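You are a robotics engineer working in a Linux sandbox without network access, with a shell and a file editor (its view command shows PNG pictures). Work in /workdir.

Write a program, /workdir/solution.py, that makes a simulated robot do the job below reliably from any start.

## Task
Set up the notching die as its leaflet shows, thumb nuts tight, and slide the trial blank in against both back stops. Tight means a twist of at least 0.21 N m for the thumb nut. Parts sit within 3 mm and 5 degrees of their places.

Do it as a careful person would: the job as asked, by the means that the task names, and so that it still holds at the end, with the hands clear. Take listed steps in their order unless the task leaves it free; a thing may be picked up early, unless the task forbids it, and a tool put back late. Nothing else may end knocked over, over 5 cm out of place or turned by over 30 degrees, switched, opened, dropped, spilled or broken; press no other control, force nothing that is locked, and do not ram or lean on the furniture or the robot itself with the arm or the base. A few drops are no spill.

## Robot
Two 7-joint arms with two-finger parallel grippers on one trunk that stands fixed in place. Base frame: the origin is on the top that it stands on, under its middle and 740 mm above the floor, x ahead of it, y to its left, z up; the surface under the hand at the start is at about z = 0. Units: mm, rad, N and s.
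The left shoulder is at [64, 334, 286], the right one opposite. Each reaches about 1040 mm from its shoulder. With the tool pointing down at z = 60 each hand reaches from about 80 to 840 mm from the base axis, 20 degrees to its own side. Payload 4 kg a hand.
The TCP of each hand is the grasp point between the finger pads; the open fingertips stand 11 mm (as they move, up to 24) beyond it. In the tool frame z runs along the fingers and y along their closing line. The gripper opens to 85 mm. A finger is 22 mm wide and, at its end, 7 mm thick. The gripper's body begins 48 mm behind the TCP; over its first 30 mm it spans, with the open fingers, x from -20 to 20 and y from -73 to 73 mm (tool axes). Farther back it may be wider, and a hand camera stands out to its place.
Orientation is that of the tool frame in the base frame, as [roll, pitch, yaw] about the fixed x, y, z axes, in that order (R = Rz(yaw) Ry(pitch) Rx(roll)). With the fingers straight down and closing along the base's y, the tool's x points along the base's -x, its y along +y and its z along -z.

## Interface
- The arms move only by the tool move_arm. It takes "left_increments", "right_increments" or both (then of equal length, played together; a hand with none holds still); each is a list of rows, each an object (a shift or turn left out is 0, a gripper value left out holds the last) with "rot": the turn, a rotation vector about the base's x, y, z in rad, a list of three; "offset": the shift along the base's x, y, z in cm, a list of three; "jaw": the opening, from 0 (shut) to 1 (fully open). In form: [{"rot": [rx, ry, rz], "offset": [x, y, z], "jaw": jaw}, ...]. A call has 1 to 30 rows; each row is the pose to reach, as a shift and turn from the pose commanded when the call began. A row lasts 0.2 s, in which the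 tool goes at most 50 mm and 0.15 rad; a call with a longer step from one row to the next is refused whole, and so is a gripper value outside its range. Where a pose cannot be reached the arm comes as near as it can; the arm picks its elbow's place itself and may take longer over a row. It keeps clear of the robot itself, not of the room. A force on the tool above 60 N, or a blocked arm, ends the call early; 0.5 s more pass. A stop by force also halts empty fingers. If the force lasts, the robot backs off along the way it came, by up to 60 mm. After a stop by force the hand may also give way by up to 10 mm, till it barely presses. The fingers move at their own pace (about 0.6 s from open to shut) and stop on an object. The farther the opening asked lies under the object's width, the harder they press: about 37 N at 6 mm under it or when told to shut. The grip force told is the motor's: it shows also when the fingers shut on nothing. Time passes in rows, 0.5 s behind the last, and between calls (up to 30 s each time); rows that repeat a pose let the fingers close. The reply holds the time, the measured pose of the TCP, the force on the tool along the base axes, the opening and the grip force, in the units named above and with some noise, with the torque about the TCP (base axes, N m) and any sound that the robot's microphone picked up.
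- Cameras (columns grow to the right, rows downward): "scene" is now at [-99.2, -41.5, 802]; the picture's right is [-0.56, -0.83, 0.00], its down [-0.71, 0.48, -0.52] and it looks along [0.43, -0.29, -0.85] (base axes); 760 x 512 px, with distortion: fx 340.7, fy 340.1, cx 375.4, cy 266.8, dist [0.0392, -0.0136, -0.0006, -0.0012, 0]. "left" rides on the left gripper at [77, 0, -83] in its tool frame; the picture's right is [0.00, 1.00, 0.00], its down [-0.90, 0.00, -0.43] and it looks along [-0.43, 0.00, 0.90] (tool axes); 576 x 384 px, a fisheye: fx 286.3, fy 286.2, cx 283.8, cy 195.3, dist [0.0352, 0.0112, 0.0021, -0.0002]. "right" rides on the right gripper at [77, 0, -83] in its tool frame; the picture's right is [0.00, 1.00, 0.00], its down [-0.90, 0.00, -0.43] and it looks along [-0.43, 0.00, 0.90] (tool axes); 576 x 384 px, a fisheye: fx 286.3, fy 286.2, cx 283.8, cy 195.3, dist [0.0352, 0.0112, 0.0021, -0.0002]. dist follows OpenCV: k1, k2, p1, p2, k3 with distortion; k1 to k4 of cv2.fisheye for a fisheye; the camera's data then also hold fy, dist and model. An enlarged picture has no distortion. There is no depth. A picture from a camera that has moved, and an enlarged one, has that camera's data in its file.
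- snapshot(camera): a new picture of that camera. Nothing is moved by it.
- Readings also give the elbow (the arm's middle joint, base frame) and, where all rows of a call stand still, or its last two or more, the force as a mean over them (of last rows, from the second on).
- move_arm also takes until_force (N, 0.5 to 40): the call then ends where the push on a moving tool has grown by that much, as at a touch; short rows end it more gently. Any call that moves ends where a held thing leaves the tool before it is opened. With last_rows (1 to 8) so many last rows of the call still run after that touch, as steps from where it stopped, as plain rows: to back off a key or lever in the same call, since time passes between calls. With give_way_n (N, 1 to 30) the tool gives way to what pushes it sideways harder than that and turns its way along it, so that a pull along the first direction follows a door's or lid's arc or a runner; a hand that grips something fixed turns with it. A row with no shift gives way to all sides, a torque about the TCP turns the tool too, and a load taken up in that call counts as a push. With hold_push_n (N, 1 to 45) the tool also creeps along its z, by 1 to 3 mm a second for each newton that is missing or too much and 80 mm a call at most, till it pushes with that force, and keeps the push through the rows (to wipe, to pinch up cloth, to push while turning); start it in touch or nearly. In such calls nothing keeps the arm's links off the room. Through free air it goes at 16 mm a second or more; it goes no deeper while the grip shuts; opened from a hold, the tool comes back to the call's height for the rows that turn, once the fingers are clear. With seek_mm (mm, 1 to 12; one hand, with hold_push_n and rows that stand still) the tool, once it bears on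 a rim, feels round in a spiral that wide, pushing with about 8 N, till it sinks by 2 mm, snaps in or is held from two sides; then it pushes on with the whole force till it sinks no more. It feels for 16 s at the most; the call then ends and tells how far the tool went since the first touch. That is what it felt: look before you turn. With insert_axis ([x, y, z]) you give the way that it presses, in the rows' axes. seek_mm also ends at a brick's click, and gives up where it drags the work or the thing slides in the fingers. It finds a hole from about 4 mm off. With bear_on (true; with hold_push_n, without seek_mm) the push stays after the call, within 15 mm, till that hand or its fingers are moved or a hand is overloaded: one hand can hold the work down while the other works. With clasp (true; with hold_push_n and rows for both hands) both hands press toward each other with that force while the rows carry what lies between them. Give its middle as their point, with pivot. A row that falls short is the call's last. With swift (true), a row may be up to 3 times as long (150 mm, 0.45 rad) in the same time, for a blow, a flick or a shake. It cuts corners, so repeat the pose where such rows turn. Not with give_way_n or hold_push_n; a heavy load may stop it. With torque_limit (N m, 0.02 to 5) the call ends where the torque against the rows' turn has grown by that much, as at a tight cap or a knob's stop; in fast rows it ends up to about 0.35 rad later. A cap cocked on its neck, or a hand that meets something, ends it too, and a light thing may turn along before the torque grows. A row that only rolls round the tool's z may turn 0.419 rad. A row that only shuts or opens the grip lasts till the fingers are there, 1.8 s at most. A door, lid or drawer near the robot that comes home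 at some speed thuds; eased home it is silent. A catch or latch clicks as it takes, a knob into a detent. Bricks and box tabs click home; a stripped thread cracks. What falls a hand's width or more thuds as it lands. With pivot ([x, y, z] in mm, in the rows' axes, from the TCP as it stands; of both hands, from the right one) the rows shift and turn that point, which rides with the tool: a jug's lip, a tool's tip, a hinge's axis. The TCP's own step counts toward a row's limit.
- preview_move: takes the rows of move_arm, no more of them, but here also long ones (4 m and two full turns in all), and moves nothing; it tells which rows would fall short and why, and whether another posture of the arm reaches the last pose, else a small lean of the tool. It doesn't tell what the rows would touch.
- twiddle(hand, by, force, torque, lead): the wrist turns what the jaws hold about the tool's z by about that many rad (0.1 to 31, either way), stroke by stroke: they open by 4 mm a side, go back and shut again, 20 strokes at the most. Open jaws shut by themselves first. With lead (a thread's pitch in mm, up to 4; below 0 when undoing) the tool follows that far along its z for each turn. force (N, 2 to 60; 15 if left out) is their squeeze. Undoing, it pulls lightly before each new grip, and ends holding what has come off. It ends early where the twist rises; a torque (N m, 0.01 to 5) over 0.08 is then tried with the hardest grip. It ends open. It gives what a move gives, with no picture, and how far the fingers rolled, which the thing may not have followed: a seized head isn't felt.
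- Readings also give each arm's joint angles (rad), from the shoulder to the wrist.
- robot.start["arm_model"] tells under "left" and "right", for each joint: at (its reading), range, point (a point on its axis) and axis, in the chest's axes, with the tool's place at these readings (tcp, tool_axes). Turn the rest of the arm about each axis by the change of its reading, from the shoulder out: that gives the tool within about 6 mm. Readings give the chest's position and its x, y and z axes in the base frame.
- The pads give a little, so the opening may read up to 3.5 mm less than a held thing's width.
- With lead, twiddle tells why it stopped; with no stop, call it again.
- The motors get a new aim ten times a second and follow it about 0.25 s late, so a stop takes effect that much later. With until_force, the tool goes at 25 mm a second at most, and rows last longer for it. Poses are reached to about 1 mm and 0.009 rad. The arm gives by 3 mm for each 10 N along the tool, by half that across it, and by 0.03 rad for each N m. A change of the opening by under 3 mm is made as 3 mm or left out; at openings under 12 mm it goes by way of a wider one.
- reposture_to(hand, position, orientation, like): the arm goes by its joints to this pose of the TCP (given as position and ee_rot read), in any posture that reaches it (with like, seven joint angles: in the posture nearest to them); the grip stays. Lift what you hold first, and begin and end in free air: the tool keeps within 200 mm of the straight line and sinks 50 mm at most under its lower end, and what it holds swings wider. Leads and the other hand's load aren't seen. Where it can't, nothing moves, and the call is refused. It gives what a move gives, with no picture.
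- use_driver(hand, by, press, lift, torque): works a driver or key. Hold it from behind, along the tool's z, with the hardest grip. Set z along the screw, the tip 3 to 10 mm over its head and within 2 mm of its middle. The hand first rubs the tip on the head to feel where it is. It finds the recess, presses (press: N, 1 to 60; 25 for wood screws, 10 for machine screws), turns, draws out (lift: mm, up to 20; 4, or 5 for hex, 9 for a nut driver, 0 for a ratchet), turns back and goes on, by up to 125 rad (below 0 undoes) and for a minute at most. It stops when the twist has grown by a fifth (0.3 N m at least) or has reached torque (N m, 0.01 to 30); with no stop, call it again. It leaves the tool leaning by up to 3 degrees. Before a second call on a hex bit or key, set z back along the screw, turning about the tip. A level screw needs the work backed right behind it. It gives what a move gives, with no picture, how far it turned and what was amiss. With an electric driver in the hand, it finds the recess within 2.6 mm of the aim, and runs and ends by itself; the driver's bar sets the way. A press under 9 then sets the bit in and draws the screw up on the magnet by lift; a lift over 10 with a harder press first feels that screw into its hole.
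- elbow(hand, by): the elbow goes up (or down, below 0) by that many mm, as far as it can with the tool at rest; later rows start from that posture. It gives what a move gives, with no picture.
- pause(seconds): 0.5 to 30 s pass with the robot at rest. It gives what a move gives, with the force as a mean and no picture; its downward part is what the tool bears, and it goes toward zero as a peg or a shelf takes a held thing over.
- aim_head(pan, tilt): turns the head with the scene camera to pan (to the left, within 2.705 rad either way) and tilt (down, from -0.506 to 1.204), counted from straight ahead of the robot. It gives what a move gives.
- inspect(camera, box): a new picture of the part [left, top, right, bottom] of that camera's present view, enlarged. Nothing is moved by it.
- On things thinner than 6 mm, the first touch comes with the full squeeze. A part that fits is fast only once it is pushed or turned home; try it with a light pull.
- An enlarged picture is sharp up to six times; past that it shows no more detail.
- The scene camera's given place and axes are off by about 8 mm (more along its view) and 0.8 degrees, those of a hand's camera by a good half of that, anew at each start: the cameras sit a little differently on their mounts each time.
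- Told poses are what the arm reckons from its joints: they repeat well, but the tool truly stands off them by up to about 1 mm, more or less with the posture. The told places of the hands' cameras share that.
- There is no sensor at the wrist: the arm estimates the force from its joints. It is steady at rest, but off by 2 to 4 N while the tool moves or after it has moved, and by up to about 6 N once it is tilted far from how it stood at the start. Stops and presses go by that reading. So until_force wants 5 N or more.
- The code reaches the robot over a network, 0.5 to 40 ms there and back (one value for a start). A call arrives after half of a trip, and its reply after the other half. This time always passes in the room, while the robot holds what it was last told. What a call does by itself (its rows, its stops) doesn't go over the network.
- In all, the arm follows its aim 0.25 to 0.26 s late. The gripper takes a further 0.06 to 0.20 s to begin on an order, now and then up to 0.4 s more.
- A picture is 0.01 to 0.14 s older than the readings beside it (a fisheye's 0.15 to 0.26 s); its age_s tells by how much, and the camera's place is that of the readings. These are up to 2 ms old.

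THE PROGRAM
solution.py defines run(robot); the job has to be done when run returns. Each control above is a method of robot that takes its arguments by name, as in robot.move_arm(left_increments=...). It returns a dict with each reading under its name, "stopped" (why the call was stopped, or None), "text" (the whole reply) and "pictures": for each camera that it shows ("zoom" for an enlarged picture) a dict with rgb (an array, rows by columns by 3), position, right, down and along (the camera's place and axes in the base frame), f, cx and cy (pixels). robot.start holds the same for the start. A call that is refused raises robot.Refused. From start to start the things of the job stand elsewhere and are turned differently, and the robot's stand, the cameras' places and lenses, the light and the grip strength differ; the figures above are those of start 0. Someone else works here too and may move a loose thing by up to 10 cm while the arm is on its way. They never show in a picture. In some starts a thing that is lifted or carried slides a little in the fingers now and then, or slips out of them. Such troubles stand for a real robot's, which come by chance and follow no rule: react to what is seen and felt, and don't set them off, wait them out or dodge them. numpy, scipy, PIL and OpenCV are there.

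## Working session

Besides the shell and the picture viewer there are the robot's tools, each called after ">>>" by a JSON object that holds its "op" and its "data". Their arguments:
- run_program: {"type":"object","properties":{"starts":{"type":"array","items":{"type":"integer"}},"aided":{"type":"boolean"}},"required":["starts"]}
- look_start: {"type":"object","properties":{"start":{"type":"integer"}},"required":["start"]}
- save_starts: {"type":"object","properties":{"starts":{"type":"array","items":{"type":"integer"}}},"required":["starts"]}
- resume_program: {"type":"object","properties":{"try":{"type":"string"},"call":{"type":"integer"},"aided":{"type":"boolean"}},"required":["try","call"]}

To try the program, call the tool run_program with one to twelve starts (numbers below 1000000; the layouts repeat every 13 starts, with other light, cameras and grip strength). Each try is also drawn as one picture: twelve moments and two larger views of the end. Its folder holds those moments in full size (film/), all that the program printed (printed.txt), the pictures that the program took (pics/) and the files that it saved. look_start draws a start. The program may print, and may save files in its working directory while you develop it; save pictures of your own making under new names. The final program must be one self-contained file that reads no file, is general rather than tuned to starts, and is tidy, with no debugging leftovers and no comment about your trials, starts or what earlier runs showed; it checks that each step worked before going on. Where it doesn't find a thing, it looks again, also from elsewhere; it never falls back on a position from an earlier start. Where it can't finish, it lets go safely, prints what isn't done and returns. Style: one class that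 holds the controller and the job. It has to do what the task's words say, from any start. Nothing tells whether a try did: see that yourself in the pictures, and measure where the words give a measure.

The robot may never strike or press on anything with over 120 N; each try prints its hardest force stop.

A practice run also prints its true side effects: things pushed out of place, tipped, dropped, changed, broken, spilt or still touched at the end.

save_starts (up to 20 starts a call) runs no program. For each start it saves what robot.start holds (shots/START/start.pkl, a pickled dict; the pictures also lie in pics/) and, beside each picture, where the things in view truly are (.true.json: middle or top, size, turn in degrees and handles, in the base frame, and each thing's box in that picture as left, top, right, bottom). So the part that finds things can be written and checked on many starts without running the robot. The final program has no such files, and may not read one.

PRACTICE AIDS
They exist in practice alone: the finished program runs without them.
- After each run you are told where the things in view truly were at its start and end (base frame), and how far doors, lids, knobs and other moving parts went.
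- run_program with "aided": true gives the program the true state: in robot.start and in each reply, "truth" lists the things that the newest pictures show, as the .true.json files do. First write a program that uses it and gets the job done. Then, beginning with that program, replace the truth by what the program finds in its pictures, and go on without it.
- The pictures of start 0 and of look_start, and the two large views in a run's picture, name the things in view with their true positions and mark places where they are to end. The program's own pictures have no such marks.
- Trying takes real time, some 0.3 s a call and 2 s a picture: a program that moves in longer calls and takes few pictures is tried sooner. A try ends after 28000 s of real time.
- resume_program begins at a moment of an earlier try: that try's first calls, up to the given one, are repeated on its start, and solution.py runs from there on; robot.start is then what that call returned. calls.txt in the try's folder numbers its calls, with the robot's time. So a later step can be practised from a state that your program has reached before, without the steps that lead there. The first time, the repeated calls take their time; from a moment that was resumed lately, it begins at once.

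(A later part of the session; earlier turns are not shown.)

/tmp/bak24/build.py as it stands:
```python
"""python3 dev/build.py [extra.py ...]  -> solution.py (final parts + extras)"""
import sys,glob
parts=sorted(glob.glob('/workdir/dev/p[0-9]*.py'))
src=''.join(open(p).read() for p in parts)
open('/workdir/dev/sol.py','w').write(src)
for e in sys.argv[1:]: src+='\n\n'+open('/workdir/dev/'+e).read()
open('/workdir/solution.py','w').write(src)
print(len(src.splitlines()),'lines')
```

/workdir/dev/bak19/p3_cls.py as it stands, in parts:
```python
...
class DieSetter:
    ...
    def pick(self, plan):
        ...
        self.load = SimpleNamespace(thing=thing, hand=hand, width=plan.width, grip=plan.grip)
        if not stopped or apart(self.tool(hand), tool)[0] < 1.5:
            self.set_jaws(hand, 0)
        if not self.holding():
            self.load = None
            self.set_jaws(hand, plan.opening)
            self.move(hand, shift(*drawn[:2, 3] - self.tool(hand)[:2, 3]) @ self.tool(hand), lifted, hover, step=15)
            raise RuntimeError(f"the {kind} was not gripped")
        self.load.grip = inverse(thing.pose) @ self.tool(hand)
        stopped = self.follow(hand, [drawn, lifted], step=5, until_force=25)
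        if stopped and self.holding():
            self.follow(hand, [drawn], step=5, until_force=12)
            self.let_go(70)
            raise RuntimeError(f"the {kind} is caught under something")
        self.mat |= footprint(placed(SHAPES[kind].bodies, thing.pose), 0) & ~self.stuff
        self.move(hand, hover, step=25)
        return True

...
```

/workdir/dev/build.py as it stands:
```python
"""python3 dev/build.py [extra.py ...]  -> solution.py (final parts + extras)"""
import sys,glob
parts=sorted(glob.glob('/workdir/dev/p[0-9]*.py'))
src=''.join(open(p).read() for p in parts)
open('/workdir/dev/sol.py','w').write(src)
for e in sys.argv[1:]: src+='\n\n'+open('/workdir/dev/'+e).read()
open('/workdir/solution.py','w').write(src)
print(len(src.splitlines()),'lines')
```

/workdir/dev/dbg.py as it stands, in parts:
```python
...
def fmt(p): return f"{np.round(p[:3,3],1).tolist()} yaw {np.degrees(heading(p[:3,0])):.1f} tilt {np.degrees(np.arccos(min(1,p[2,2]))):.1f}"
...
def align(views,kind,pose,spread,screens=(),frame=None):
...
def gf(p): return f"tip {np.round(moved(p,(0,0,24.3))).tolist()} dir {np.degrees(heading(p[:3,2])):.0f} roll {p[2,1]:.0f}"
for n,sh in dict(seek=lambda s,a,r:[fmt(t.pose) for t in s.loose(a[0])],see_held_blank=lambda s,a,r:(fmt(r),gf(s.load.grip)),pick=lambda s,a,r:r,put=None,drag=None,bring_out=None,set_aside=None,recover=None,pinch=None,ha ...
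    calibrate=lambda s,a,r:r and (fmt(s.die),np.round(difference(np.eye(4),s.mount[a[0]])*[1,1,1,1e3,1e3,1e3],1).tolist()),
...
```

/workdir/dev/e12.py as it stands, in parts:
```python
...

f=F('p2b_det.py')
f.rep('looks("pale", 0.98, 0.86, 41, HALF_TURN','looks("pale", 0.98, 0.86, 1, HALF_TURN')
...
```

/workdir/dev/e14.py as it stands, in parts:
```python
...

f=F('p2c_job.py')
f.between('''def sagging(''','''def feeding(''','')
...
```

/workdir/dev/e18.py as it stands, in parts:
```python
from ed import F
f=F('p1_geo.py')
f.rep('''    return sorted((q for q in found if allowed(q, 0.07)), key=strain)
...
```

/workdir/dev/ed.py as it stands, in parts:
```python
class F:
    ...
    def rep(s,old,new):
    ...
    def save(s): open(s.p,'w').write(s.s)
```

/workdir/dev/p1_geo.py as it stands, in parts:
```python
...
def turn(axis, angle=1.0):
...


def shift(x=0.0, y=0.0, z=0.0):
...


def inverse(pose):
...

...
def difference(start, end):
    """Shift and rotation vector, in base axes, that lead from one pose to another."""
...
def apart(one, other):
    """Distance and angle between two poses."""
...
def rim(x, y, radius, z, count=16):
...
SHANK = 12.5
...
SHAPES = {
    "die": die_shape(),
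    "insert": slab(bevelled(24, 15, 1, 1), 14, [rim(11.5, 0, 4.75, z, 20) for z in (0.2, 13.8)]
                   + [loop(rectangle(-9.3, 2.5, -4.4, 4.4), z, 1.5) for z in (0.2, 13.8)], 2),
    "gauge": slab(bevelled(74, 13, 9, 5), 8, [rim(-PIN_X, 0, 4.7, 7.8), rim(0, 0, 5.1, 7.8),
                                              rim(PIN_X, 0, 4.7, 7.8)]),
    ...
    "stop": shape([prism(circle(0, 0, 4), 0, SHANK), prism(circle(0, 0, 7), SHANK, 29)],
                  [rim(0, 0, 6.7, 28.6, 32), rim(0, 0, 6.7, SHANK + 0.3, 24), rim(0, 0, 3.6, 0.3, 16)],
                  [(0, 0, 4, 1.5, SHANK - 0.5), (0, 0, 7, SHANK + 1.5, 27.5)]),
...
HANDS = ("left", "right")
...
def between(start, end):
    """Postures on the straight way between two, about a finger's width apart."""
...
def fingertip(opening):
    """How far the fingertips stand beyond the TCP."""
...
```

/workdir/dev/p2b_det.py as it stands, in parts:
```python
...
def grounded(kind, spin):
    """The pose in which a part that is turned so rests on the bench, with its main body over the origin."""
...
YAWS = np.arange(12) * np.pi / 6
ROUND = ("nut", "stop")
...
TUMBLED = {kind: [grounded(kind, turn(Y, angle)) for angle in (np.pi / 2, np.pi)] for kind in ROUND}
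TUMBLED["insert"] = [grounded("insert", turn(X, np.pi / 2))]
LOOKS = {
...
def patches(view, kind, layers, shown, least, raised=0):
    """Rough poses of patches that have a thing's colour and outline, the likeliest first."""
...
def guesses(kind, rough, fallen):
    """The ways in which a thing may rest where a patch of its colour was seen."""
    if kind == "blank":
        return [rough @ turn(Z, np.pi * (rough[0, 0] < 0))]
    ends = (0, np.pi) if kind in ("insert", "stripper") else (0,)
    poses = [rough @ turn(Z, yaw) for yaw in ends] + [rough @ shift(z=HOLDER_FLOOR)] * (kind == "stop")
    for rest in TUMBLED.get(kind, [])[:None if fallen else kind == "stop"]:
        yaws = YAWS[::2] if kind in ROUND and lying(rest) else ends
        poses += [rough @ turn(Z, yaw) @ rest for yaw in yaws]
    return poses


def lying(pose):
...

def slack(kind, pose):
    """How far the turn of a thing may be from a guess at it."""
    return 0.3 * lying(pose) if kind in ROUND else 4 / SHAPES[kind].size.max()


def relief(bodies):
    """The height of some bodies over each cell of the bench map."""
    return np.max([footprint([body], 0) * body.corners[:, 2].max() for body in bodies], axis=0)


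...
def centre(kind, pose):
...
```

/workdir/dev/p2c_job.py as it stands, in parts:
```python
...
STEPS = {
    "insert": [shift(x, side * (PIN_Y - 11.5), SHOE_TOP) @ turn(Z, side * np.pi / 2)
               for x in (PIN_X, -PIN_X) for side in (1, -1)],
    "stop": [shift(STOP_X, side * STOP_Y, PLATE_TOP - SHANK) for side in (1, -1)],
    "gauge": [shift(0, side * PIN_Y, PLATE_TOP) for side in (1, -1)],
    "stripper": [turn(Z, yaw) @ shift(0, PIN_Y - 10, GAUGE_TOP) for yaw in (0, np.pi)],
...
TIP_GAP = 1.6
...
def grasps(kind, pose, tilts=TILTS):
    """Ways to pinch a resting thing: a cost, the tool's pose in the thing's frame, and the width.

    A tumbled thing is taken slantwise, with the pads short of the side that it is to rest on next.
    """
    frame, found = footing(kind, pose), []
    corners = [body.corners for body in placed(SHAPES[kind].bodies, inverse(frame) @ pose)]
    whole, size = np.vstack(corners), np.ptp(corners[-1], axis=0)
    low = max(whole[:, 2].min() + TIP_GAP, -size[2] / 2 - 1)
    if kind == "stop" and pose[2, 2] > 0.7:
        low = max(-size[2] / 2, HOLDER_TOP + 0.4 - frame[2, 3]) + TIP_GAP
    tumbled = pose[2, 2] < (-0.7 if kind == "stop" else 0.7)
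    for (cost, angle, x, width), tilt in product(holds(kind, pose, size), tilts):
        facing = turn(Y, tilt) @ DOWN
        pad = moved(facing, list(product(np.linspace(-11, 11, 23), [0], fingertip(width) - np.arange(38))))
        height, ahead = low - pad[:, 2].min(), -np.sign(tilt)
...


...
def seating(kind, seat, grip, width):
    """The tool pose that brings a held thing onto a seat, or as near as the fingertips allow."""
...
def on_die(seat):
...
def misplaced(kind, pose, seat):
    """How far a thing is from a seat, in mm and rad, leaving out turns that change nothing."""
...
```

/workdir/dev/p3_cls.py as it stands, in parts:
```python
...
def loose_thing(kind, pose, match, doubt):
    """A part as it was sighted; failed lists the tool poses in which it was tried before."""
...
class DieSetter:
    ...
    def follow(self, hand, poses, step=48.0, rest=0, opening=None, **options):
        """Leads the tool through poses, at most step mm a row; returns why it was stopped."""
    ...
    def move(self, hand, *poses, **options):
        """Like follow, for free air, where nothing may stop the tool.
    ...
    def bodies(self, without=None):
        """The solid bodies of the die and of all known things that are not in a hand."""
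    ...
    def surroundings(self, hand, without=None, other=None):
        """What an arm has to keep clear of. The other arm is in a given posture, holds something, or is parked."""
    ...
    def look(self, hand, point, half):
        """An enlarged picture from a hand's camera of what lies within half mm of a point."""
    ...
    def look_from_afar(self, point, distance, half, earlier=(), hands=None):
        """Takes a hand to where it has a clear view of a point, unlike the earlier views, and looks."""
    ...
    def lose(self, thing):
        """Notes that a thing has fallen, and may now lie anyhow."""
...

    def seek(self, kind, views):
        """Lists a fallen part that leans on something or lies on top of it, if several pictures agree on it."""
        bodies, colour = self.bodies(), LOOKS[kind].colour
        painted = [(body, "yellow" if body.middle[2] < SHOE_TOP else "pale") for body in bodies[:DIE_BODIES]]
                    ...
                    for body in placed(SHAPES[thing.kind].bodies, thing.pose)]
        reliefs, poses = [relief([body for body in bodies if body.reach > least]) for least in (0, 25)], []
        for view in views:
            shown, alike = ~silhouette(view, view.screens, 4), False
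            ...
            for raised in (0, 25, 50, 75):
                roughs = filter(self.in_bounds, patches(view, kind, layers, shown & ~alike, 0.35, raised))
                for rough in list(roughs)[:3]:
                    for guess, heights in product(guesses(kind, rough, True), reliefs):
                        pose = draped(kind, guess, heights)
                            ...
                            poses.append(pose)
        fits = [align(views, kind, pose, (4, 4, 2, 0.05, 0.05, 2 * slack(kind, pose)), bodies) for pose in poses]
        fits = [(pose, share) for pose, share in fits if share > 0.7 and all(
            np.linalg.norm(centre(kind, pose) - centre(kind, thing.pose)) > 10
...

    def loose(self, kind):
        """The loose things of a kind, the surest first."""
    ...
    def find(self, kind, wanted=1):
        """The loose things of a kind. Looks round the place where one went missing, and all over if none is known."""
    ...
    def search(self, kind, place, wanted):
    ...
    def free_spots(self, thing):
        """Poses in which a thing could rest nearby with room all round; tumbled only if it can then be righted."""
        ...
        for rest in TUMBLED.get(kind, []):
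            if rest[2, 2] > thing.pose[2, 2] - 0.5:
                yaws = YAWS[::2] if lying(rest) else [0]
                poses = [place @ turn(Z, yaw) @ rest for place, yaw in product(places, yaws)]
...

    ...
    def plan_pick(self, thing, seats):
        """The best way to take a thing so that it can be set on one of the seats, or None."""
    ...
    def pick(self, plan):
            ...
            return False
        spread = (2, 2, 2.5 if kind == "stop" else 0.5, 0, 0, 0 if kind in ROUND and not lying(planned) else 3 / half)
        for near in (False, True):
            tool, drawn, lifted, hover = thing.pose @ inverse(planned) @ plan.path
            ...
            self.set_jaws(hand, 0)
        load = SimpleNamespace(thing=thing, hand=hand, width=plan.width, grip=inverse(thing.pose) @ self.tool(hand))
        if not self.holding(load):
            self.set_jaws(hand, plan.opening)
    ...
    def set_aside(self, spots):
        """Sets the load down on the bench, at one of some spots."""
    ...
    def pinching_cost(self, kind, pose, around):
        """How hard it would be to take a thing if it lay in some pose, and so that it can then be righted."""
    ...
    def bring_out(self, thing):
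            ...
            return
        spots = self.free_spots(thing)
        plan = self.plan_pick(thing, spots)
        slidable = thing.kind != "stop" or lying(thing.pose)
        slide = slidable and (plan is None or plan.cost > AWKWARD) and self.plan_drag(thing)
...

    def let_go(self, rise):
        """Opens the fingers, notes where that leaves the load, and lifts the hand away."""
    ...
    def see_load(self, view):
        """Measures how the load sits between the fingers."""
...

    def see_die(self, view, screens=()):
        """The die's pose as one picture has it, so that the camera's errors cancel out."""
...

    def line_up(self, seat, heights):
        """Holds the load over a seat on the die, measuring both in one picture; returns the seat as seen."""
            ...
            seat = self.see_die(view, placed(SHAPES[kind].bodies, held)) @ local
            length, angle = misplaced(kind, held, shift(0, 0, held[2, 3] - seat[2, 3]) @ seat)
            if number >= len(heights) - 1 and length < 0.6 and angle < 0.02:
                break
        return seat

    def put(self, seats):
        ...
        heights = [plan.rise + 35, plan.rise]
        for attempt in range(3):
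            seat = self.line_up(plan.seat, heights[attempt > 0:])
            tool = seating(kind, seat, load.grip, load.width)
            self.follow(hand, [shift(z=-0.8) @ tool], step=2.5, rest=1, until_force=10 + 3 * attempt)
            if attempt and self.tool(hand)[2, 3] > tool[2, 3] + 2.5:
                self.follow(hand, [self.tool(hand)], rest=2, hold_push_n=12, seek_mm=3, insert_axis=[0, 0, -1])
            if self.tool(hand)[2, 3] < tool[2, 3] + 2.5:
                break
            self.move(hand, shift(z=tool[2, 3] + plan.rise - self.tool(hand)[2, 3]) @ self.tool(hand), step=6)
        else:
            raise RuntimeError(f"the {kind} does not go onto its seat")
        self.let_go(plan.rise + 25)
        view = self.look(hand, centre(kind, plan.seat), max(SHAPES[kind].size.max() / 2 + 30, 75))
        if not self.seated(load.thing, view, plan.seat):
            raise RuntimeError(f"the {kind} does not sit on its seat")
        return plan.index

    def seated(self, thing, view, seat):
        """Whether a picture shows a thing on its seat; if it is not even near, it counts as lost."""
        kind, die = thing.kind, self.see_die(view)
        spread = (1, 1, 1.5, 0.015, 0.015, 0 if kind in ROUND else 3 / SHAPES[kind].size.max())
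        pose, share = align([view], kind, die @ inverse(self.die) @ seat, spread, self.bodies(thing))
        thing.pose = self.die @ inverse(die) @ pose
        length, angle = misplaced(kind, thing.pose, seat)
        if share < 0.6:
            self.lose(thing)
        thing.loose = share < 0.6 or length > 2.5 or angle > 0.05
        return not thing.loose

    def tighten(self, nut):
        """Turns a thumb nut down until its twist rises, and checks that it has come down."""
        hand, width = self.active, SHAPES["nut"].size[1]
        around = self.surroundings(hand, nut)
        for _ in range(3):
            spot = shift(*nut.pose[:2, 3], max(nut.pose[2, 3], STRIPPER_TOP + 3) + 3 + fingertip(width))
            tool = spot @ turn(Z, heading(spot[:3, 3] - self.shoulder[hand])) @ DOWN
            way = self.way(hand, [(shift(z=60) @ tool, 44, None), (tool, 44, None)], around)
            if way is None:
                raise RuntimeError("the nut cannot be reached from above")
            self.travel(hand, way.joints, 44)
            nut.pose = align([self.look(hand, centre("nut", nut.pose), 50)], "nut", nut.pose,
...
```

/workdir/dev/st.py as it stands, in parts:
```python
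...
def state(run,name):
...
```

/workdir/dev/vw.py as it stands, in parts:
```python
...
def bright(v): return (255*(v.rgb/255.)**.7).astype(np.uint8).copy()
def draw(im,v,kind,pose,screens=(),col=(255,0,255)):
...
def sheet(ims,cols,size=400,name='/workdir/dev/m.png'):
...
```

```bash
cd /workdir/dev; mkdir -p bak26; cp p[0-9]*.py bak26/; cat ed.py; grep -n "seated\|see_load\|\.seek(\|\.search(\|last_seen" p[0-9]*.py; sed -n '/def see_blank/,/def plan_pinch/p' p4_blank.py
```

```text
class F:
    def __init__(s,p): s.p='/workdir/dev/'+p; s.s=open(s.p).read()
    def rep(s,old,new):
        assert s.s.count(old)==1,(s.s.count(old),old)
        s.s=s.s.replace(old,new); return s
    def between(s,a,b,new):
        i=s.s.index(a); j=s.s.index(b,i) if b else len(s.s)
        s.s=s.s[:i]+new+s.s[j:]; return s
    def save(s): open(s.p,'w').write(s.s)
p3_cls.py:49:        self.last_seen = {}
p3_cls.py:469:        self.last_seen[thing.kind] = thing.pose[:2, 3]
p3_cls.py:549:        if kind in self.last_seen:
p3_cls.py:550:            self.search(kind, self.last_seen.pop(kind), min(wanted, len(self.loose(kind)) + 1))
p3_cls.py:556:                self.search(kind, self.die[:2, 3], 1)
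p3_cls.py:564:            self.seek(kind, views)
p3_cls.py:842:    def see_load(self, view):
p3_cls.py:868:            held = self.see_load(view)
p3_cls.py:896:        if not self.seated(load.thing, view, plan.seat):
p3_cls.py:900:    def seated(self, thing, view, seat):
p3_cls.py:932:            slipped_at = re.search(r"about ([\d.]+) N m", stopped)
p4_blank.py:333:            if kind in self.last_seen and np.linalg.norm(self.last_seen[kind] - seat[:2, 3]) < 20:
p4_blank.py:336:                if self.seated(thing, view, seat):
p4_blank.py:337:                    del self.last_seen[kind], seats[index]
    def see_blank(self):
        """Measures the blank from two sides, and by it the stand when it is first seen."""
        blank, views = self.find("blank")[0], []
        for _ in range(2):
            views.append(self.look_from_afar(blank.pose[:3, 3], 320, 260, [view.eye for view in views]))
            self.take_in(views[-1])
        tipped = 0.01 * (blank.pose[2, 2] < 0.9995)
        fits = [align(views, "blank", blank.pose, scale * np.array((3, 3, 0.7, tipped, tipped, 0.03)),
                      self.bodies(blank)) for scale in (1, 4)]
        blank.pose, share = max(fits, key=lambda fit: round(fit[1], 1))
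        if share < 0.6 or not self.knows(blank):
            self.forget(blank)
            raise RuntimeError("the blank is not where it was")
        if self.stand is None and on_stand(blank.pose):
            pose = shift(z=STAND_TOP - blank.pose[2, 3]) @ blank.pose @ STAND
            self.stand = SimpleNamespace(kind="stand", pose=pose, loose=False)
            self.things.append(self.stand)
        return blank

    def pinch(self, blank, ledge):
        """Takes the blank by its faces where it overhangs."""
        hand, views = ledge.hand, []
        self.travel(hand, ledge.joints, ledge.opening)
        for near in (False, True):
            if near:
                self.move(hand, ledge.outside, step=12, rest=2)
            views.append(self.look(hand, blank.pose[:3, 3], 200))
        pose, share = align(views, "blank", blank.pose, (3, 3, 2, 0, 0, 0.02), self.bodies(blank))
        blank.failed.append(ledge.flat)
        if share < 0.7 or apart(pose, blank.pose)[0] > 9:
            raise RuntimeError("the blank lies otherwise than it was seen")
        if self.meets(hand, ledge.tool, 5, 8):
            self.move(hand, ledge.outside, step=8)
            raise RuntimeError("the fingers met something under the blank")
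        self.set_jaws(hand, 0)
        load = SimpleNamespace(thing=blank, hand=hand, width=1, grip=ledge.grip, jams=0)
        if not self.holding(load):
            self.set_jaws(hand, ledge.opening)
            self.move(hand, ledge.outside, step=8)
            raise RuntimeError("the blank was not gripped")
        self.load = load
        self.move(hand, shift(z=15) @ ledge.tool, self.aloft(hand, ledge.tool), step=8, rest=2)
        self.mat |= footprint(placed(SHAPES["blank"].bodies, blank.pose), 0) & ~self.stuff & (GRID[..., 0] > self.edge)

    def measure_grip(self, view):
        """Notes how a picture from the other hand shows the blank in the fingers; returns its pose, or None."""
        load = self.load
        tool = self.tool(load.hand)
        pads, expected = tool @ shift(*PAD.mean(0)), tool @ inverse(load.grip)
        screens = self.bodies()[DIE_BODIES:] + placed(SHAPES["blank"].bodies, expected)
        die, share = align([view], "die", self.die, (4, 4, 4, 0.006, 0.006, 0.006), screens)
        if share > 0.8 and apart(expected, self.die)[0] < 250:
            view.eye = self.die @ inverse(die) @ view.eye
        fits = [align([view], "blank", pads @ turn(Y, angle) @ inverse(pads) @ expected,
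                      (8, 3, 8, 0.01, 0.1, 0.01), frame=pads) for angle in (0, 0.1, -0.1, 0.35, -0.35, 0.6, -0.6)]
        pose, share = max(fits, key=lambda fit: fit[1])
        if share < 0.8:
            return None
        grip = from_behind(inverse(pose) @ tool)
        tip = moved(grip, (0, 0, fingertip(1)))
        load.grip = level(*tip[:2], 0, heading(grip[:3, 2]), np.sign(grip[2, 1]) * np.pi / 2)
        return tool @ inverse(grip)

    def see_held_blank(self, point):
        """Brings the other hand's camera over the held blank; returns the blank's pose."""
        hand, eyes = self.load.hand, []
        for _ in range(3):
            view = self.look_from_afar(point, 320, 280, eyes, [HANDS[hand == "left"]])
            eyes.append(view.eye)
            if self.measure_grip(view) is not None:
                return self.tool(hand) @ inverse(self.load.grip)
        raise RuntimeError("the blank is not seen in the fingers")

    def plan_handing(self, giver, taker):
        """Where one hand holds the blank out, and in which grip the other takes it by the opposite edge."""
        grip, around, grips, best = self.load.grip, self.surroundings(taker, other=self.parked(giver)), [], None
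        for cost, other in edge_grips():
            if len(grips) < 4 or cost < grips[3][0] - 0.5:
                feed = self.plan_feed(taker, other, around)
                grips = sorted(grips + [(cost + (feed.cost if feed else HANDING_COST), other)], key=lambda g: g[0])
        around, untidy = self.surroundings(giver), ndimage.uniform_filter(np.float32(~self.mat), int(240 / CELL))
        for x, y, z, yaw in product((300, 400), range(-240, 241, 120), (170, 260), np.arange(24) * np.pi / 12):
            pose = shift(x, y, z) @ turn(Z, yaw)
            effort, held = 2 * untidy[cells((x, y))] + z / 200, pose @ grip
            if held[1, 2] * self.shoulder[giver][1] > -200 or best and effort + grips[0][0] > best.cost:
                continue
            stations = [(held, 1, cargo("blank", grip)), (withdrawn(held, grip), HANDING_OPENING, None)]
            giving = self.way(giver, stations, around)
            for cost, other in grips[:4] if giving else ():
                tool = pose @ turn(Z, np.pi) @ other
                stations = [(withdrawn(tool, other), HANDING_OPENING, None), (tool, HANDING_OPENING, None)]
                taking = self.way(taker, stations, self.surroundings(taker, other=giving.joints))
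                cost += effort + giving.cost + (taking.cost if taking else np.inf)
                if cost < (best.cost if best else np.inf):
                    best = SimpleNamespace(cost=cost, giving=giving.joints, taking=taking.joints, grip=other)
        if best is None:
            raise RuntimeError("the blank cannot be handed over")
        return best

    def hand_over(self):
        """Passes the blank to the other hand, which first measures how it is held."""
        load, blank, giver = self.load, self.load.thing, self.load.hand
        taker = HANDS[giver == "left"]
        plan = self.plan_handing(giver, taker)
        self.travel(giver, plan.giving)
        planned = self.tool(giver) @ inverse(load.grip)
        pose = self.see_held_blank(planned[:3, 3])
        if max(np.divide(apart(pose, planned), (25, 0.2))) > 1:
            return
        flat = shift(*pose[:3, 3]) @ turn(Z, heading(pose[:3, 0]) + np.pi)
        tool = flat @ plan.grip
        self.travel(taker, plan.taking, HANDING_OPENING)
        self.move(taker, withdrawn(tool, plan.grip), rest=1)
        touched = self.meets(taker, tool, 5, 8)
        taken = SimpleNamespace(thing=blank, hand=taker, width=1, grip=plan.grip, jams=0)
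        if not touched:
            self.set_jaws(taker, 0)
        if touched or not self.holding(taken):
            self.set_jaws(taker, HANDING_OPENING)
            self.move(taker, withdrawn(tool, plan.grip), step=10)
            raise RuntimeError("the other hand did not get the blank")
        self.load = taken
        self.set_jaws(giver, HANDING_OPENING)
        self.move(giver, withdrawn(self.tool(giver), load.grip), step=10)

    def feed(self, way):
        """Leads the held blank, watched by the other hand, more than half way in under the strippers, and lets go."""
        load, hand = self.load, self.load.hand
        mate, mouth = HANDS[hand == "left"], moved(self.die, (-90, 0, STUD_TOP))
        self.travel(hand, way.joints)
        self.see_held_blank(mouth)
        watched = self.feed_way(hand, load.grip, self.surroundings(hand, other=self.joints(mate)))
        if not watched:
            self.park(mate)
        around = self.surroundings(hand, other=self.joints(mate))
        way = watched or self.feed_way(hand, load.grip, around)
        if way is None:
            return
        self.go(hand, way.joints)
        for lift in (0, -2, 2):
            self.move(hand, way.tools[0], step=8, rest=2)
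            pose = self.measure_grip(self.look(mate, mouth, 240)) if watched else None
            if pose is not None:
                way = self.feed_way(hand, load.grip, around)
                if way is None:
                    raise RuntimeError("the blank has shifted in the fingers")
                lift += np.clip((self.tool(hand) @ inverse(load.grip) - pose)[2] @ (60, 0, 0, 1), -2, 2)
            first, *others, outside = shift(z=lift) @ (way.tools + [way.outside])
            self.move(hand, first, step=5, rest=1)
            if not self.follow(hand, others, step=4.5, rest=1, until_force=10):
                break
        else:
            load.jams += 1
            self.move(hand, first, self.aloft(hand, first), step=8)
            raise RuntimeError("the blank does not go in under the strippers")
        self.load, self.fed = None, True
        self.forget(load.thing)
        self.set_jaws(hand, LEAVE_OPENING)
        self.move(hand, outside, step=8, rest=2)
        self.move(hand, self.aloft(hand, outside), step=12)

    def blank_in_die(self, view):
        """The blank's pose in the die's frame, if a picture shows it under the strippers."""
        die, screens = self.see_die(view), self.bodies()[3:]
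        fits = [align([view], "blank", die @ shift(x) @ HOME, (6, 0.5, 0.4, 0, 0, 0.015), screens)
                for x in range(0, -81, -16)]
        pose, share = max(fits, key=lambda fit: fit[1])
        return inverse(die) @ pose if share > 0.65 else None

    def push_blank(self, pose):
        """Pushes the blank on with the shut fingers; tells whether it is felt and seen to be at both stops."""
        options, along, start = [], self.die[:3, 0], pose[0, 3] - 12
        for (cost, tool), hand in product(pushings(), self.mount):
            tools = [self.die @ shift(x, 0, z) @ tool for x, z in ((start, 60), (start, 0), (0, 0), (-10, 110))]
            way = self.way(hand, [(tool, 0, None) for tool in tools], self.surroundings(hand))
            options += [(cost + way.cost + (hand != self.active), hand, way.joints, tools)] if way else []
        if not options:
            raise RuntimeError("no hand can get behind the blank")
        _, hand, joints, (_, behind, home, above) = min(options, key=lambda option: option[0])
        self.travel(hand, joints, 0)
        self.move(hand, shift(z=25) @ behind, step=25)
        if self.meets(hand, behind, 5, 7):
            raise RuntimeError("the fingers met something behind the blank")
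        if not self.follow(hand, [shift(*-4 * along) @ home], step=3, rest=1, until_force=12):
            self.follow(hand, [shift(*4 * along) @ home], step=0.5, rest=1, until_force=7)
        short = difference(self.tool(hand), home)[:3] @ along
        self.follow(hand, [shift(*-10 * along) @ self.tool(hand)], step=3)
        self.move(hand, above, step=15, rest=2, opening=OPEN)
        pose = self.blank_in_die(self.look(hand, moved(self.die, HOME[:3, 3]), 160))
        return abs(short) < 3 and pose is not None and abs(pose[0, 3]) < 1.2 and abs(pose[1, 0]) < 0.012

    def insert_blank(self):
        """Takes the blank one stage on, from wherever it is; tells whether it is then at the stops."""
        if self.load:
            hand = self.load.hand
            way = self.load.jams < 2 and self.plan_feed(hand, self.load.grip, self.surroundings(hand))
            if way:
                self.feed(way)
            else:
                self.hand_over()
            return False
        if self.fed:
            pose = self.blank_in_die(self.look_from_afar(moved(self.die, (-40, 0, PLATE_TOP)), 280, 190))
            if pose is not None:
                return self.push_blank(pose)
            self.fallen.add("blank")
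        blank = self.see_blank()
        ledge = self.plan_pinch(blank)
        if ledge:
            self.pinch(blank, ledge)
            return False
        self.fallen.add("blank")
        if blank.pose[0, 3] > self.edge + 150:
            self.survey([(self.edge + 130, blank.pose[1, 3])], 420)
        self.drag(blank, self.plan_haul(blank))
        return False

    # ------------------------------------------------------------------ the job

    def fit_one(self, kind, seats):
        """Tries to put a part on one of the empty seats, which then leaves the list."""
        if self.load:
            self.set_aside(self.free_spots(self.load.thing))
        for index, seat in enumerate(seats):
            if kind in self.last_seen and np.linalg.norm(self.last_seen[kind] - seat[:2, 3]) < 20:
                view, thing = self.look_from_afar(centre(kind, seat), 190, 105), loose_thing(kind, seat, 1, 200)
                self.things.append(thing)
                if self.seated(thing, view, seat):
                    del self.last_seen[kind], seats[index]
                    return True
        things = self.find(kind, len(seats))[:len(seats)]
        plans = filter(None, (self.plan_pick(thing, seats) for thing in things))
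        plan = min(plans, key=lambda plan: plan.cost, default=None)
        if plan is None or plan.cost > AWKWARD and len(plan.thing.failed) > 2:
            self.bring_out(plan.thing if plan else things[0])
            return False
        if not self.pick(plan):
            return False
        seats.pop(self.put(seats))
        return True

    def recover(self):
        """After a mishap: notes whether the load is lost, and gets the hand up into free air."""
        hand, load, self.load = self.active, self.load, None
        self.command("pause", seconds=1)
        if load and self.holding(load):
            self.load = load
        elif load:
            load.thing.pose = self.tool(load.hand) @ inverse(load.grip)
            self.lose(load.thing)
        if hand and self.tool(hand)[2, 3] < 150:
            self.follow(hand, [self.aloft(hand, self.tool(hand))], step=8, until_force=20)

    def persist(self, step, *arguments):
        """Repeats a step until it tells that it is done."""
        failures = 0
        for _ in range(ROUNDS):
            try:
                if step(*arguments):
                    return
            except self.mishaps as mishap:
                failures += 1
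                with suppress(*self.mishaps):
                    self.recover()
                if failures == TRIES:
                    raise
                print(f"Trying again, since {mishap}.")
        raise RuntimeError("it did not work in many tries")

    def give_up(self):
        """Lowers what a hand holds until it rests on something, and lets go."""
        load = self.load
        if load:
            tool = self.tool(load.hand)
            self.follow(load.hand, [shift(z=10 - tool[2, 3]) @ tool], step=5, until_force=8)
            if load.thing.kind != "blank":
                return self.let_go(80)
            self.load = None
            self.set_jaws(load.hand, LEAVE_OPENING)
            outside = withdrawn(shift(z=5) @ self.tool(load.hand), load.grip)
            self.move(load.hand, outside, self.aloft(load.hand, outside), step=8)

    def work(self):
        try:
            self.persist(self.find_die)
            self.survey(self.die[:2, 3] + PLACES, 460)
            for hand in set(HANDS) - set(self.mount):
                with suppress(*self.mishaps):
                    self.calibrate(hand, self.die)
            self.bar_leaflets()
            for kind, seats in STEPS.items():
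                seats = [self.die @ seat for seat in seats]
                while seats:
                    self.persist(self.fit_one, kind, seats)
                self.undone.pop(0)
            for nut in [thing for thing in self.things if thing.kind == "nut" and not thing.loose]:
                self.persist(self.tighten, nut)
            self.undone.pop(0)
            self.persist(self.insert_blank)
            print("The die is set up and the blank is in.")
        except (*self.mishaps, LookupError) as reason:
            print(f"Stopped, since {reason}. Not done: {', '.join(self.undone)}.")
            with suppress(*self.mishaps):
                self.give_up()
        with suppress(*self.mishaps):
            for hand in HANDS:
                self.park(hand)


def run(robot):
    DieSetter(robot).work()
```

```bash
cd /workdir/dev; cat > e19.py <<'E'
from ed import F
F('p1_geo.py').rep("[rim(0, 0, 6.7, 28.6, 32), rim(0, 0, 6.7, SHANK + 0.3, 24),","[rim(0, 0, 6.6, 28.2, 32), rim(0, 0, 6.6, SHANK + 0.3, 24),").save()
f=F('p2b_det.py')
f.rep('''TUMBLED["insert"] = [grounded("insert", turn(X, np.pi / 2))]''','''TUMBLED["insert"] = [grounded("insert", turn(axis, np.pi / 2)) for axis in (X, Y, -Y)]''')
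f.rep('''        yaws = YAWS[::2] if kind in ROUND and lying(rest) else ends
        poses += [rough @ turn(Z, yaw) @ rest for yaw in yaws]
''','''        poses += [rough @ turn(Z, yaw) @ rest for yaw in (YAWS[::2] if on_end(rest) else ends)]
''')
f.between('def slack(','def relief','''def on_end(pose):
    return abs(pose[2, 0]) > 0.7


def slack(kind, pose):
    """How far the turn of a thing may be from a guess at it."""
    return 0.3 if on_end(pose) else 4 / SHAPES[kind].size.max() * (kind not in ROUND)


''')
f.save()
f=F('p2c_job.py')
f.rep("low = max(whole[:, 2].min() + TIP_GAP, -size[2] / 2 - 1)","low = max(whole[:, 2].min() + TIP_GAP, -size[2] / 2 - 1, -15)")
f.save()
f=F('p3_cls.py')
f.between('    def seek(','        bodies, colour =','''    def seek(self, kind, place, views):
        """Lists a fallen part near a place that leans on something or lies on it, if several pictures agree."""
''')
f.rep('''        reliefs, poses = [relief([body for body in bodies if body.reach > least]) for least in (0, 25)], []
''','''        reliefs = [relief([body for body in bodies if body.reach > least]) for least in (0, 25)]
        poses = [shift(z=rise) @ self.die @ seat for seat, rise in product(STEPS.get(kind, []), (6, 18))]
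''')
f.rep('''                roughs = filter(self.in_bounds, patches(view, kind, layers, shown & ~alike, 0.35, raised))
                for rough in list(roughs)[:3]:
''','''                roughs = filter(self.in_bounds, patches(view, kind, layers, shown & ~alike, 0.35, raised))
                for rough in [rough for rough in roughs if np.linalg.norm(rough[:2, 3] - place) < 220][:3]:
''')
f.rep('''        fits = [align(views, kind, pose, (4, 4, 2, 0.05, 0.05, 2 * slack(kind, pose)), bodies) for pose in poses]
''','''        tip = max(0.05, 6 / SHAPES[kind].size.max())
        fits = [align(views, kind, pose, (4, 4, 3, tip, tip, 2 * slack(kind, pose)), bodies) for pose in poses]
''')
f.rep("self.seek(kind, views)","self.seek(kind, place, views)")
f.rep('''            if rest[2, 2] > thing.pose[2, 2] - 0.5:
''','''            if rest[2, 2] > thing.pose[2, 2] - 0.5 and (kind in ROUND or on_end(rest) <= on_end(thing.pose)):
''')
f.rep('''        spread = (2, 2, 2.5 if kind == "stop" else 0.5, 0, 0, 0 if kind in ROUND and not lying(planned) else 3 / half)
''','''        tip = (on_die(planned) or abs(planned[2, :3]).max() < 0.999) / half
        spread = (2, 2, 2.5 if kind == "stop" or tip else 0.5, tip, tip, 3 / half * (kind not in ROUND or lying(planned)))
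''')
f.rep('''        load = SimpleNamespace(thing=thing, hand=hand, width=plan.width, grip=inverse(thing.pose) @ self.tool(hand))
''','''        grip = inverse(thing.pose) @ self.tool(hand)
        load = SimpleNamespace(thing=thing, hand=hand, width=plan.width, grip=grip, first_grip=grip)
''')
f.rep('''        spots = self.free_spots(thing)
        plan = self.plan_pick(thing, spots)
''','''        if thing.kind == "insert" and lying(thing.pose):
            around = {hand: self.surroundings(hand, thing) for hand in HANDS}
            either_face = thing.pose, thing.pose @ shift(z=SHAPES["insert"].size[2]) @ turn(X, np.pi)
            thing.pose = min(either_face, key=lambda pose: self.pinching_cost("insert", pose, around))
        spots = self.free_spots(thing)
        plan = self.plan_pick(thing, spots)
''')
f.between('    def see_load(','    def see_die(','''    def see_load(self, view):
        """Measures how the load sits between the fingers; unless it has slid, starting from how it was taken."""
        load = self.load
        tool = self.tool(load.hand)
        pads, taken = tool @ shift(z=fingertip(load.width) - 6), tool @ inverse(load.first_grip)
        near, far = (align([view], load.thing.kind, taken, spread, frame=pads)
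                     for spread in ((1.5, 0.5, 1.5, 0.008, 0.03, 0.008), (6, 1.2, 6, 0.008, 0.12, 0.008)))
        pose, share = far if far[1] > near[1] + 0.08 else near
        if share < 0.55:
            raise RuntimeError(f"the {load.thing.kind} is not seen in the fingers")
        load.grip = inverse(pose) @ tool
        if max(np.divide(apart(pose, taken), (2, 0.03))) > 1:
            load.first_grip = load.grip
        return pose

''')
f.between('        for attempt in range(3):\n            seat = self.line_up','    def tighten(','''        for attempt in range(3):
            seat = self.line_up(plan.seat, heights[attempt > 0:])
            tool = seating(kind, seat, load.grip, load.width)
            self.follow(hand, [shift(z=-0.8) @ tool], step=2.5, rest=1, until_force=10 + 3 * attempt)
            if attempt and self.tool(hand)[2, 3] > tool[2, 3] + 2.5:
                self.follow(hand, [self.tool(hand)], rest=2, hold_push_n=12, seek_mm=3, insert_axis=[0, 0, -1])
            *aside, short = difference(tool, self.tool(hand))[:3]
            if short < 2.5 and np.hypot(*aside) < 5:
                break
            self.move(hand, shift(z=plan.rise - short) @ self.tool(hand), step=6)
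        else:
            raise RuntimeError(f"the {kind} does not go onto its seat")
        self.let_go(plan.rise + 25)
        view = self.look(hand, centre(kind, plan.seat), max(SHAPES[kind].size.max() / 2 + 30, 75))
        if not self.seated(load.thing, plan.seat, view):
            raise RuntimeError(f"the {kind} does not sit on its seat")
        return plan.index

    def seated(self, thing, seat, view=None):
        """Whether pictures show a thing on its seat; if it is not even near, it counts as lost.

        A stop that is cocked in its hole can look right from one side, so it has to be seen from two.
        """
        kind, eyes, wanted = thing.kind, [], 1 + (thing.kind == "stop")
        spread = (1, 1, 1.5, 0.015, 0.015, 0 if kind in ROUND else 3 / SHAPES[kind].size.max())
        for _ in range(wanted + 1):
            view = view or self.look_from_afar(centre(kind, seat), 190, 105, eyes)
            die = self.see_die(view)
            pose, share = align([view], kind, die @ inverse(self.die) @ seat, spread, self.bodies(thing))
            thing.pose = self.die @ inverse(die) @ pose
            length, angle = misplaced(kind, thing.pose, seat)
            wanted -= share > 0.6 and length < 2.5 and angle < 0.05
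            if not wanted:
                thing.loose = False
                return True
            eyes, view = eyes + [view.eye], None
        if share < 0.6:
            self.lose(thing)
        return False

''')
f.rep('''            length, angle = misplaced(kind, held, shift(0, 0, held[2, 3] - seat[2, 3]) @ seat)
''','''            length, angle = misplaced(kind, held, shift(0, 0, held[2, 3] - seat[2, 3]) @ seat)
            if angle > 0.25:
                raise RuntimeError(f"the {kind} has turned in the fingers")
''')
f.save()
f=F('p4_blank.py')
f.between('        if self.load:\n            self.set_aside(self.free_spots','        plans = filter(None','''        if self.load:
            self.set_aside(self.free_spots(self.load.thing))
            if kind in self.fallen:
                self.search(kind, self.die[:2, 3], len(self.loose(kind)) + 1)
        for index, seat in enumerate(seats):
            if kind in self.last_seen and np.linalg.norm(self.last_seen[kind] - seat[:2, 3]) < 20:
                self.things.append(loose_thing(kind, seat, 1, 200))
                if self.seated(self.things[-1], seat):
                    del self.last_seen[kind], seats[index]
                    return True
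        things = self.find(kind, len(seats))
        things = [thing for thing in things if on_die(thing.pose)] or things[:len(seats)]
''')
f.save()
E
python3 e19.py; sed -i "s/seek=lambda s,a,r:\[fmt(t.pose) for t in s.loose(a\[0\])\]/seek=lambda s,a,r:[fmt(t.pose)+f' m{t.match:.2f}' for t in s.loose(a[0]) if t.doubt==200]/" dbg.py; python3 build.py dbg.py; cat st.py; awk 'length>120' ../solution.py | head -3 | cut -c1-140
```

```text
2444 lines
from vw import *
from types import SimpleNamespace as R
def state(run,name):
    st,start=pickle.load(open(glob.glob(f'/workdir/runs/{run}*/state_{name}.pkl')[0],'rb'))
    r=R(); r.start=start; r.Refused=KeyError; d=DieSetter(r); vars(d).update(st); return d
def mapimg(d,y0=None):
    im=np.zeros(GRID.shape[:2]+(3,),np.uint8); im[d.mat]=(60,120,60); im[d.barriers[1][0]==0]=(90,60,160); im[d.barriers[2][0]<=-10]=(160,160,220); im[d.stuff]=(255,80,0)
    im[footprint(d.bodies(),0)]=(230,230,0)
    for h in HANDS: cv2.circle(im,tuple(int(k) for k in cells(d.shoulder[h])[::-1]),24,(255,255,255),1)
    c=cells(d.die[:3,3])[1]; return np.ascontiguousarray(im[:,max(0,c-340):c+400][::-1,::-1])
        spread = (2, 2, 2.5 if kind == "stop" or tip else 0.5, tip, tip, 3 / half * (kind not in ROUND or lying(planned)))
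                trace(f"#{s.n} t={r['clock']} {name} {h[0]} n={len(kw.get(h+'_increments',[]))} p={r[h+'_position']} F={r[h+'_contact_force'
def fmt(p): return f"{np.round(p[:3,3],1).tolist()} yaw {np.degrees(heading(p[:3,0])):.1f} tilt {np.degrees(np.arccos(min(1,p[2,2]))):.1f}"
```

```bash
cd /workdir/dev; python3 - <<'E'
from ed import F
F('p3_cls.py').rep('''        spread = (2, 2, 2.5 if kind == "stop" or tip else 0.5, tip, tip, 3 / half * (kind not in ROUND or lying(planned)))
''','''        spin = 3 / half * (kind not in ROUND or lying(planned))
        spread = (2, 2, 2.5 if kind == "stop" or tip else 0.5, tip, tip, spin)
''').save()
E
python3 build.py dbg.py; cat > t64.py <<'E'
from st import *
d=state('026_start213','insert'); V=load('026_start213')
d.things=[t for t in d.things if np.linalg.norm(t.pose[:2,3]-(186,-638))>10]; d.fallen.add('insert')
t0=time.time(); n=len(d.things); d.seek('insert',np.array([382,-452]),V[15:18]); print(time.time()-t0,[(fmt(t.pose),t.match) for t in d.things[n:]])
t=d.things[-1]; seats=[d.die@s for s in STEPS['insert']]
for k in range(2):
    t0=time.time(); p=d.plan_pick(t,seats); print('direct',p and (p.cost,p.hand,p.width,fmt(t.pose@p.grip)),time.time()-t0)
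    around = {hand: d.surroundings(hand, t) for hand in HANDS}
    print('pinch',d.pinching_cost('insert',t.pose,around))
    spots=d.free_spots(t); p=d.plan_pick(t,spots); print('aside',p and (p.cost,p.hand,p.width,fmt(t.pose@p.grip)),time.time()-t0)
    t.pose=t.pose@shift(z=14)@turn(X,np.pi)
sheet([draw(bright(v),v,'insert',t.pose) for v in V[14:18]],4,330)
E
python3 t64.py
```

```text
2445 lines
33.99971556663513 [('[362.4, -608.3, 81.8] yaw 179.9 tilt 107.8', np.float64(0.8710601719197708))]
direct None 0.07023334503173828
pinch 7.618226701776887
aside (np.float64(10.796696585338188), 'right', np.float64(48.0), '[362.4, -600.2, 89.9] yaw -90.1 tilt 177.2') 2.803025484085083
direct (np.float64(7.1302080148236335), 'right', np.float64(48.0), '[362.4, -614.6, 94.4] yaw -90.1 tilt 157.8') 0.23224234580993652
pinch 5.332641727977418
aside (np.float64(5.523293376172976), 'right', np.float64(48.0), '[362.4, -614.6, 94.4] yaw -90.1 tilt 157.8') 2.0451037883758545
```

View /workdir/dev/m.png

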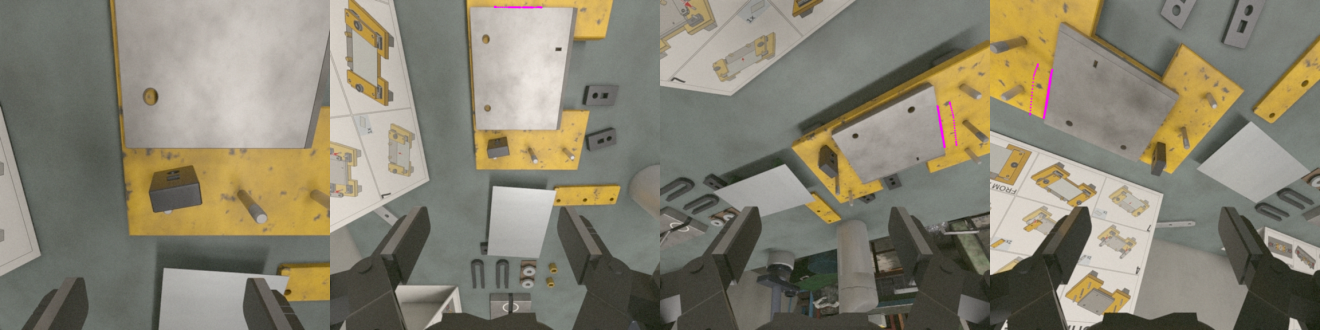

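```bash
cd /workdir/dev; sed -n 1,38p p2_vis.py; grep -n "seek" ../runs/02[2-6]*/trace.txt | grep ">> seek" | cut -c1-90; for r in 023_start176 023_start180 026_start219 022_start168; do grep -m1 -B12 ">> seek" ../runs/$r/trace.txt | grep view | tr '\n' ' '; echo; done; python3 - <<'E'
import json,glob
f=sorted(glob.glob('/workdir/shots/*/pics/*scene*.true.json')+glob.glob('/workdir/shots/*/*scene*.true.json'))[0]; d=json.load(open(f)); print(f); print(str(d)[:900])
E
```

```text
# ---------------------------------------------------------------------------- pictures

CELL = 2.0
GRID = np.dstack(np.meshgrid(np.arange(-150, 900, CELL), np.arange(-1250, 1250, CELL), indexing="ij"))
COARSE = GRID[::3, ::3]


def cells(points):
    """Index of the cells of the bench map under some points."""
    index = np.rint((np.asarray(points)[..., :2] - GRID[0, 0]) / CELL).astype(int)
    return tuple(np.clip(index, 0, np.array(GRID.shape[:2]) - 1).T)


def distance_to(mask):
    return CELL * cv2.distanceTransform((~mask).astype(np.uint8), cv2.DIST_L2, 5).clip(0, 999)


def broad(mask, width):
    """The parts of a mask on the bench map that are at least that wide."""
    return cv2.morphologyEx(mask.astype(np.uint8), cv2.MORPH_OPEN, np.ones((int(width / CELL) | 1,) * 2)) > 0


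def largest(mask):
    """The largest part of a mask that hangs together."""
    labels = ndimage.label(mask)[0]
    return mask & (labels == np.bincount(labels[mask], minlength=1).argmax())


def footprint(bodies, grow):
    """The cells of the bench map under some bodies or within grow mm of them."""
    mask = np.zeros(GRID.shape[:2], np.uint8)
    for body in bodies:
        cv2.fillConvexPoly(mask, cv2.convexHull(np.transpose(cells(body.corners)[::-1]).astype(np.int32)), 1)
    return distance_to(mask > 0) <= grow


../runs/022_start167/trace.txt:733:>> seek blank 
../runs/022_start168/trace.txt:315:>> seek stop 
../runs/023_start176/trace.txt:530:>> seek gauge 
../runs/023_start176/trace.txt:921:>> seek blank 
../runs/023_start180/trace.txt:543:>> seek gauge 
../runs/023_start180/trace.txt:593:>> seek gauge 
../runs/023_start180/trace.txt:637:>> seek gauge 
../runs/023_start180/trace.txt:685:>> seek gauge 
../runs/023_start180/trace.txt:738:>> seek gauge 
../runs/023_start180/trace.txt:789:>> seek gauge 
../runs/024_start193/trace.txt:434:>> seek stop 
../runs/026_start213/trace.txt:107:>> seek insert 
../runs/026_start213/trace.txt:345:>> seek insert 
../runs/026_start219/trace.txt:547:>> seek stripper 
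  view 79 right eye [ 375. -493.  319.]   view 80 right eye [ 263. -467.  320.]   view 81 right eye [ 334. -311.  310.] 
  view 80 right eye [ 333. -209.  313.]   view 81 right eye [ 246. -477.  285.]   view 82 right eye [ 481. -235.  284.] 
  view 77 right eye [ 540. -361.  290.]   view 78 right eye [ 363. -182.  289.]   view 79 right eye [ 302. -260.  320.] 
  view 47 left eye [ 463. -116.  291.]   view 48 left eye [416.  32. 318.]   view 49 left eye [ 311. -204.  291.] 
/workdir/shots/0/pics/000_scene.true.json
{'time_s': 0.0, 'things': [{'name': 'die insert', 'centre': [57.0, -241.0, 7.0], 'size': [48.0, 30.0, 14.0], 'yaw': -126.0, 'tilt': 0, 'foot_top_z': [0.0, 14.0], 'box': [394, 343, 414, 358]}, {'name': 'die insert', 'centre': [145.0, -406.0, 7.0], 'size': [48.0, 30.0, 14.0], 'yaw': 179.0, 'tilt': 0, 'foot_top_z': [0.0, 14.0]}, {'name': 'die insert', 'centre': [198.0, -974.0, 7.0], 'size': [48.0, 30.0, 14.0], 'yaw': 176.0, 'tilt': 0, 'foot_top_z': [0.0, 14.0], 'box': [558, 177, 576, 193]}, {'name': 'die insert', 'centre': [438.0, -870.0, 7.0], 'size': [48.0, 30.0, 14.0], 'yaw': -43.0, 'tilt': 0, 'foot_top_z': [0.0, 14.0]}, {'name': 'back stop', 'centre': [286.0, -801.0, 15.0], 'size': [14.0, 14.0, 29.0], 'yaw': 131.0, 'tilt': 0, 'foot_top_z': [0.0, 29.0]}, {'name': 'side gauge', 'centre': [554.0, -100.0, 4.0], 'size': [26.0, 148.0, 8.0], 'yaw': 147.0, 'tilt': 0, 'foot_top_z': [0.0, 8.0], '
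```

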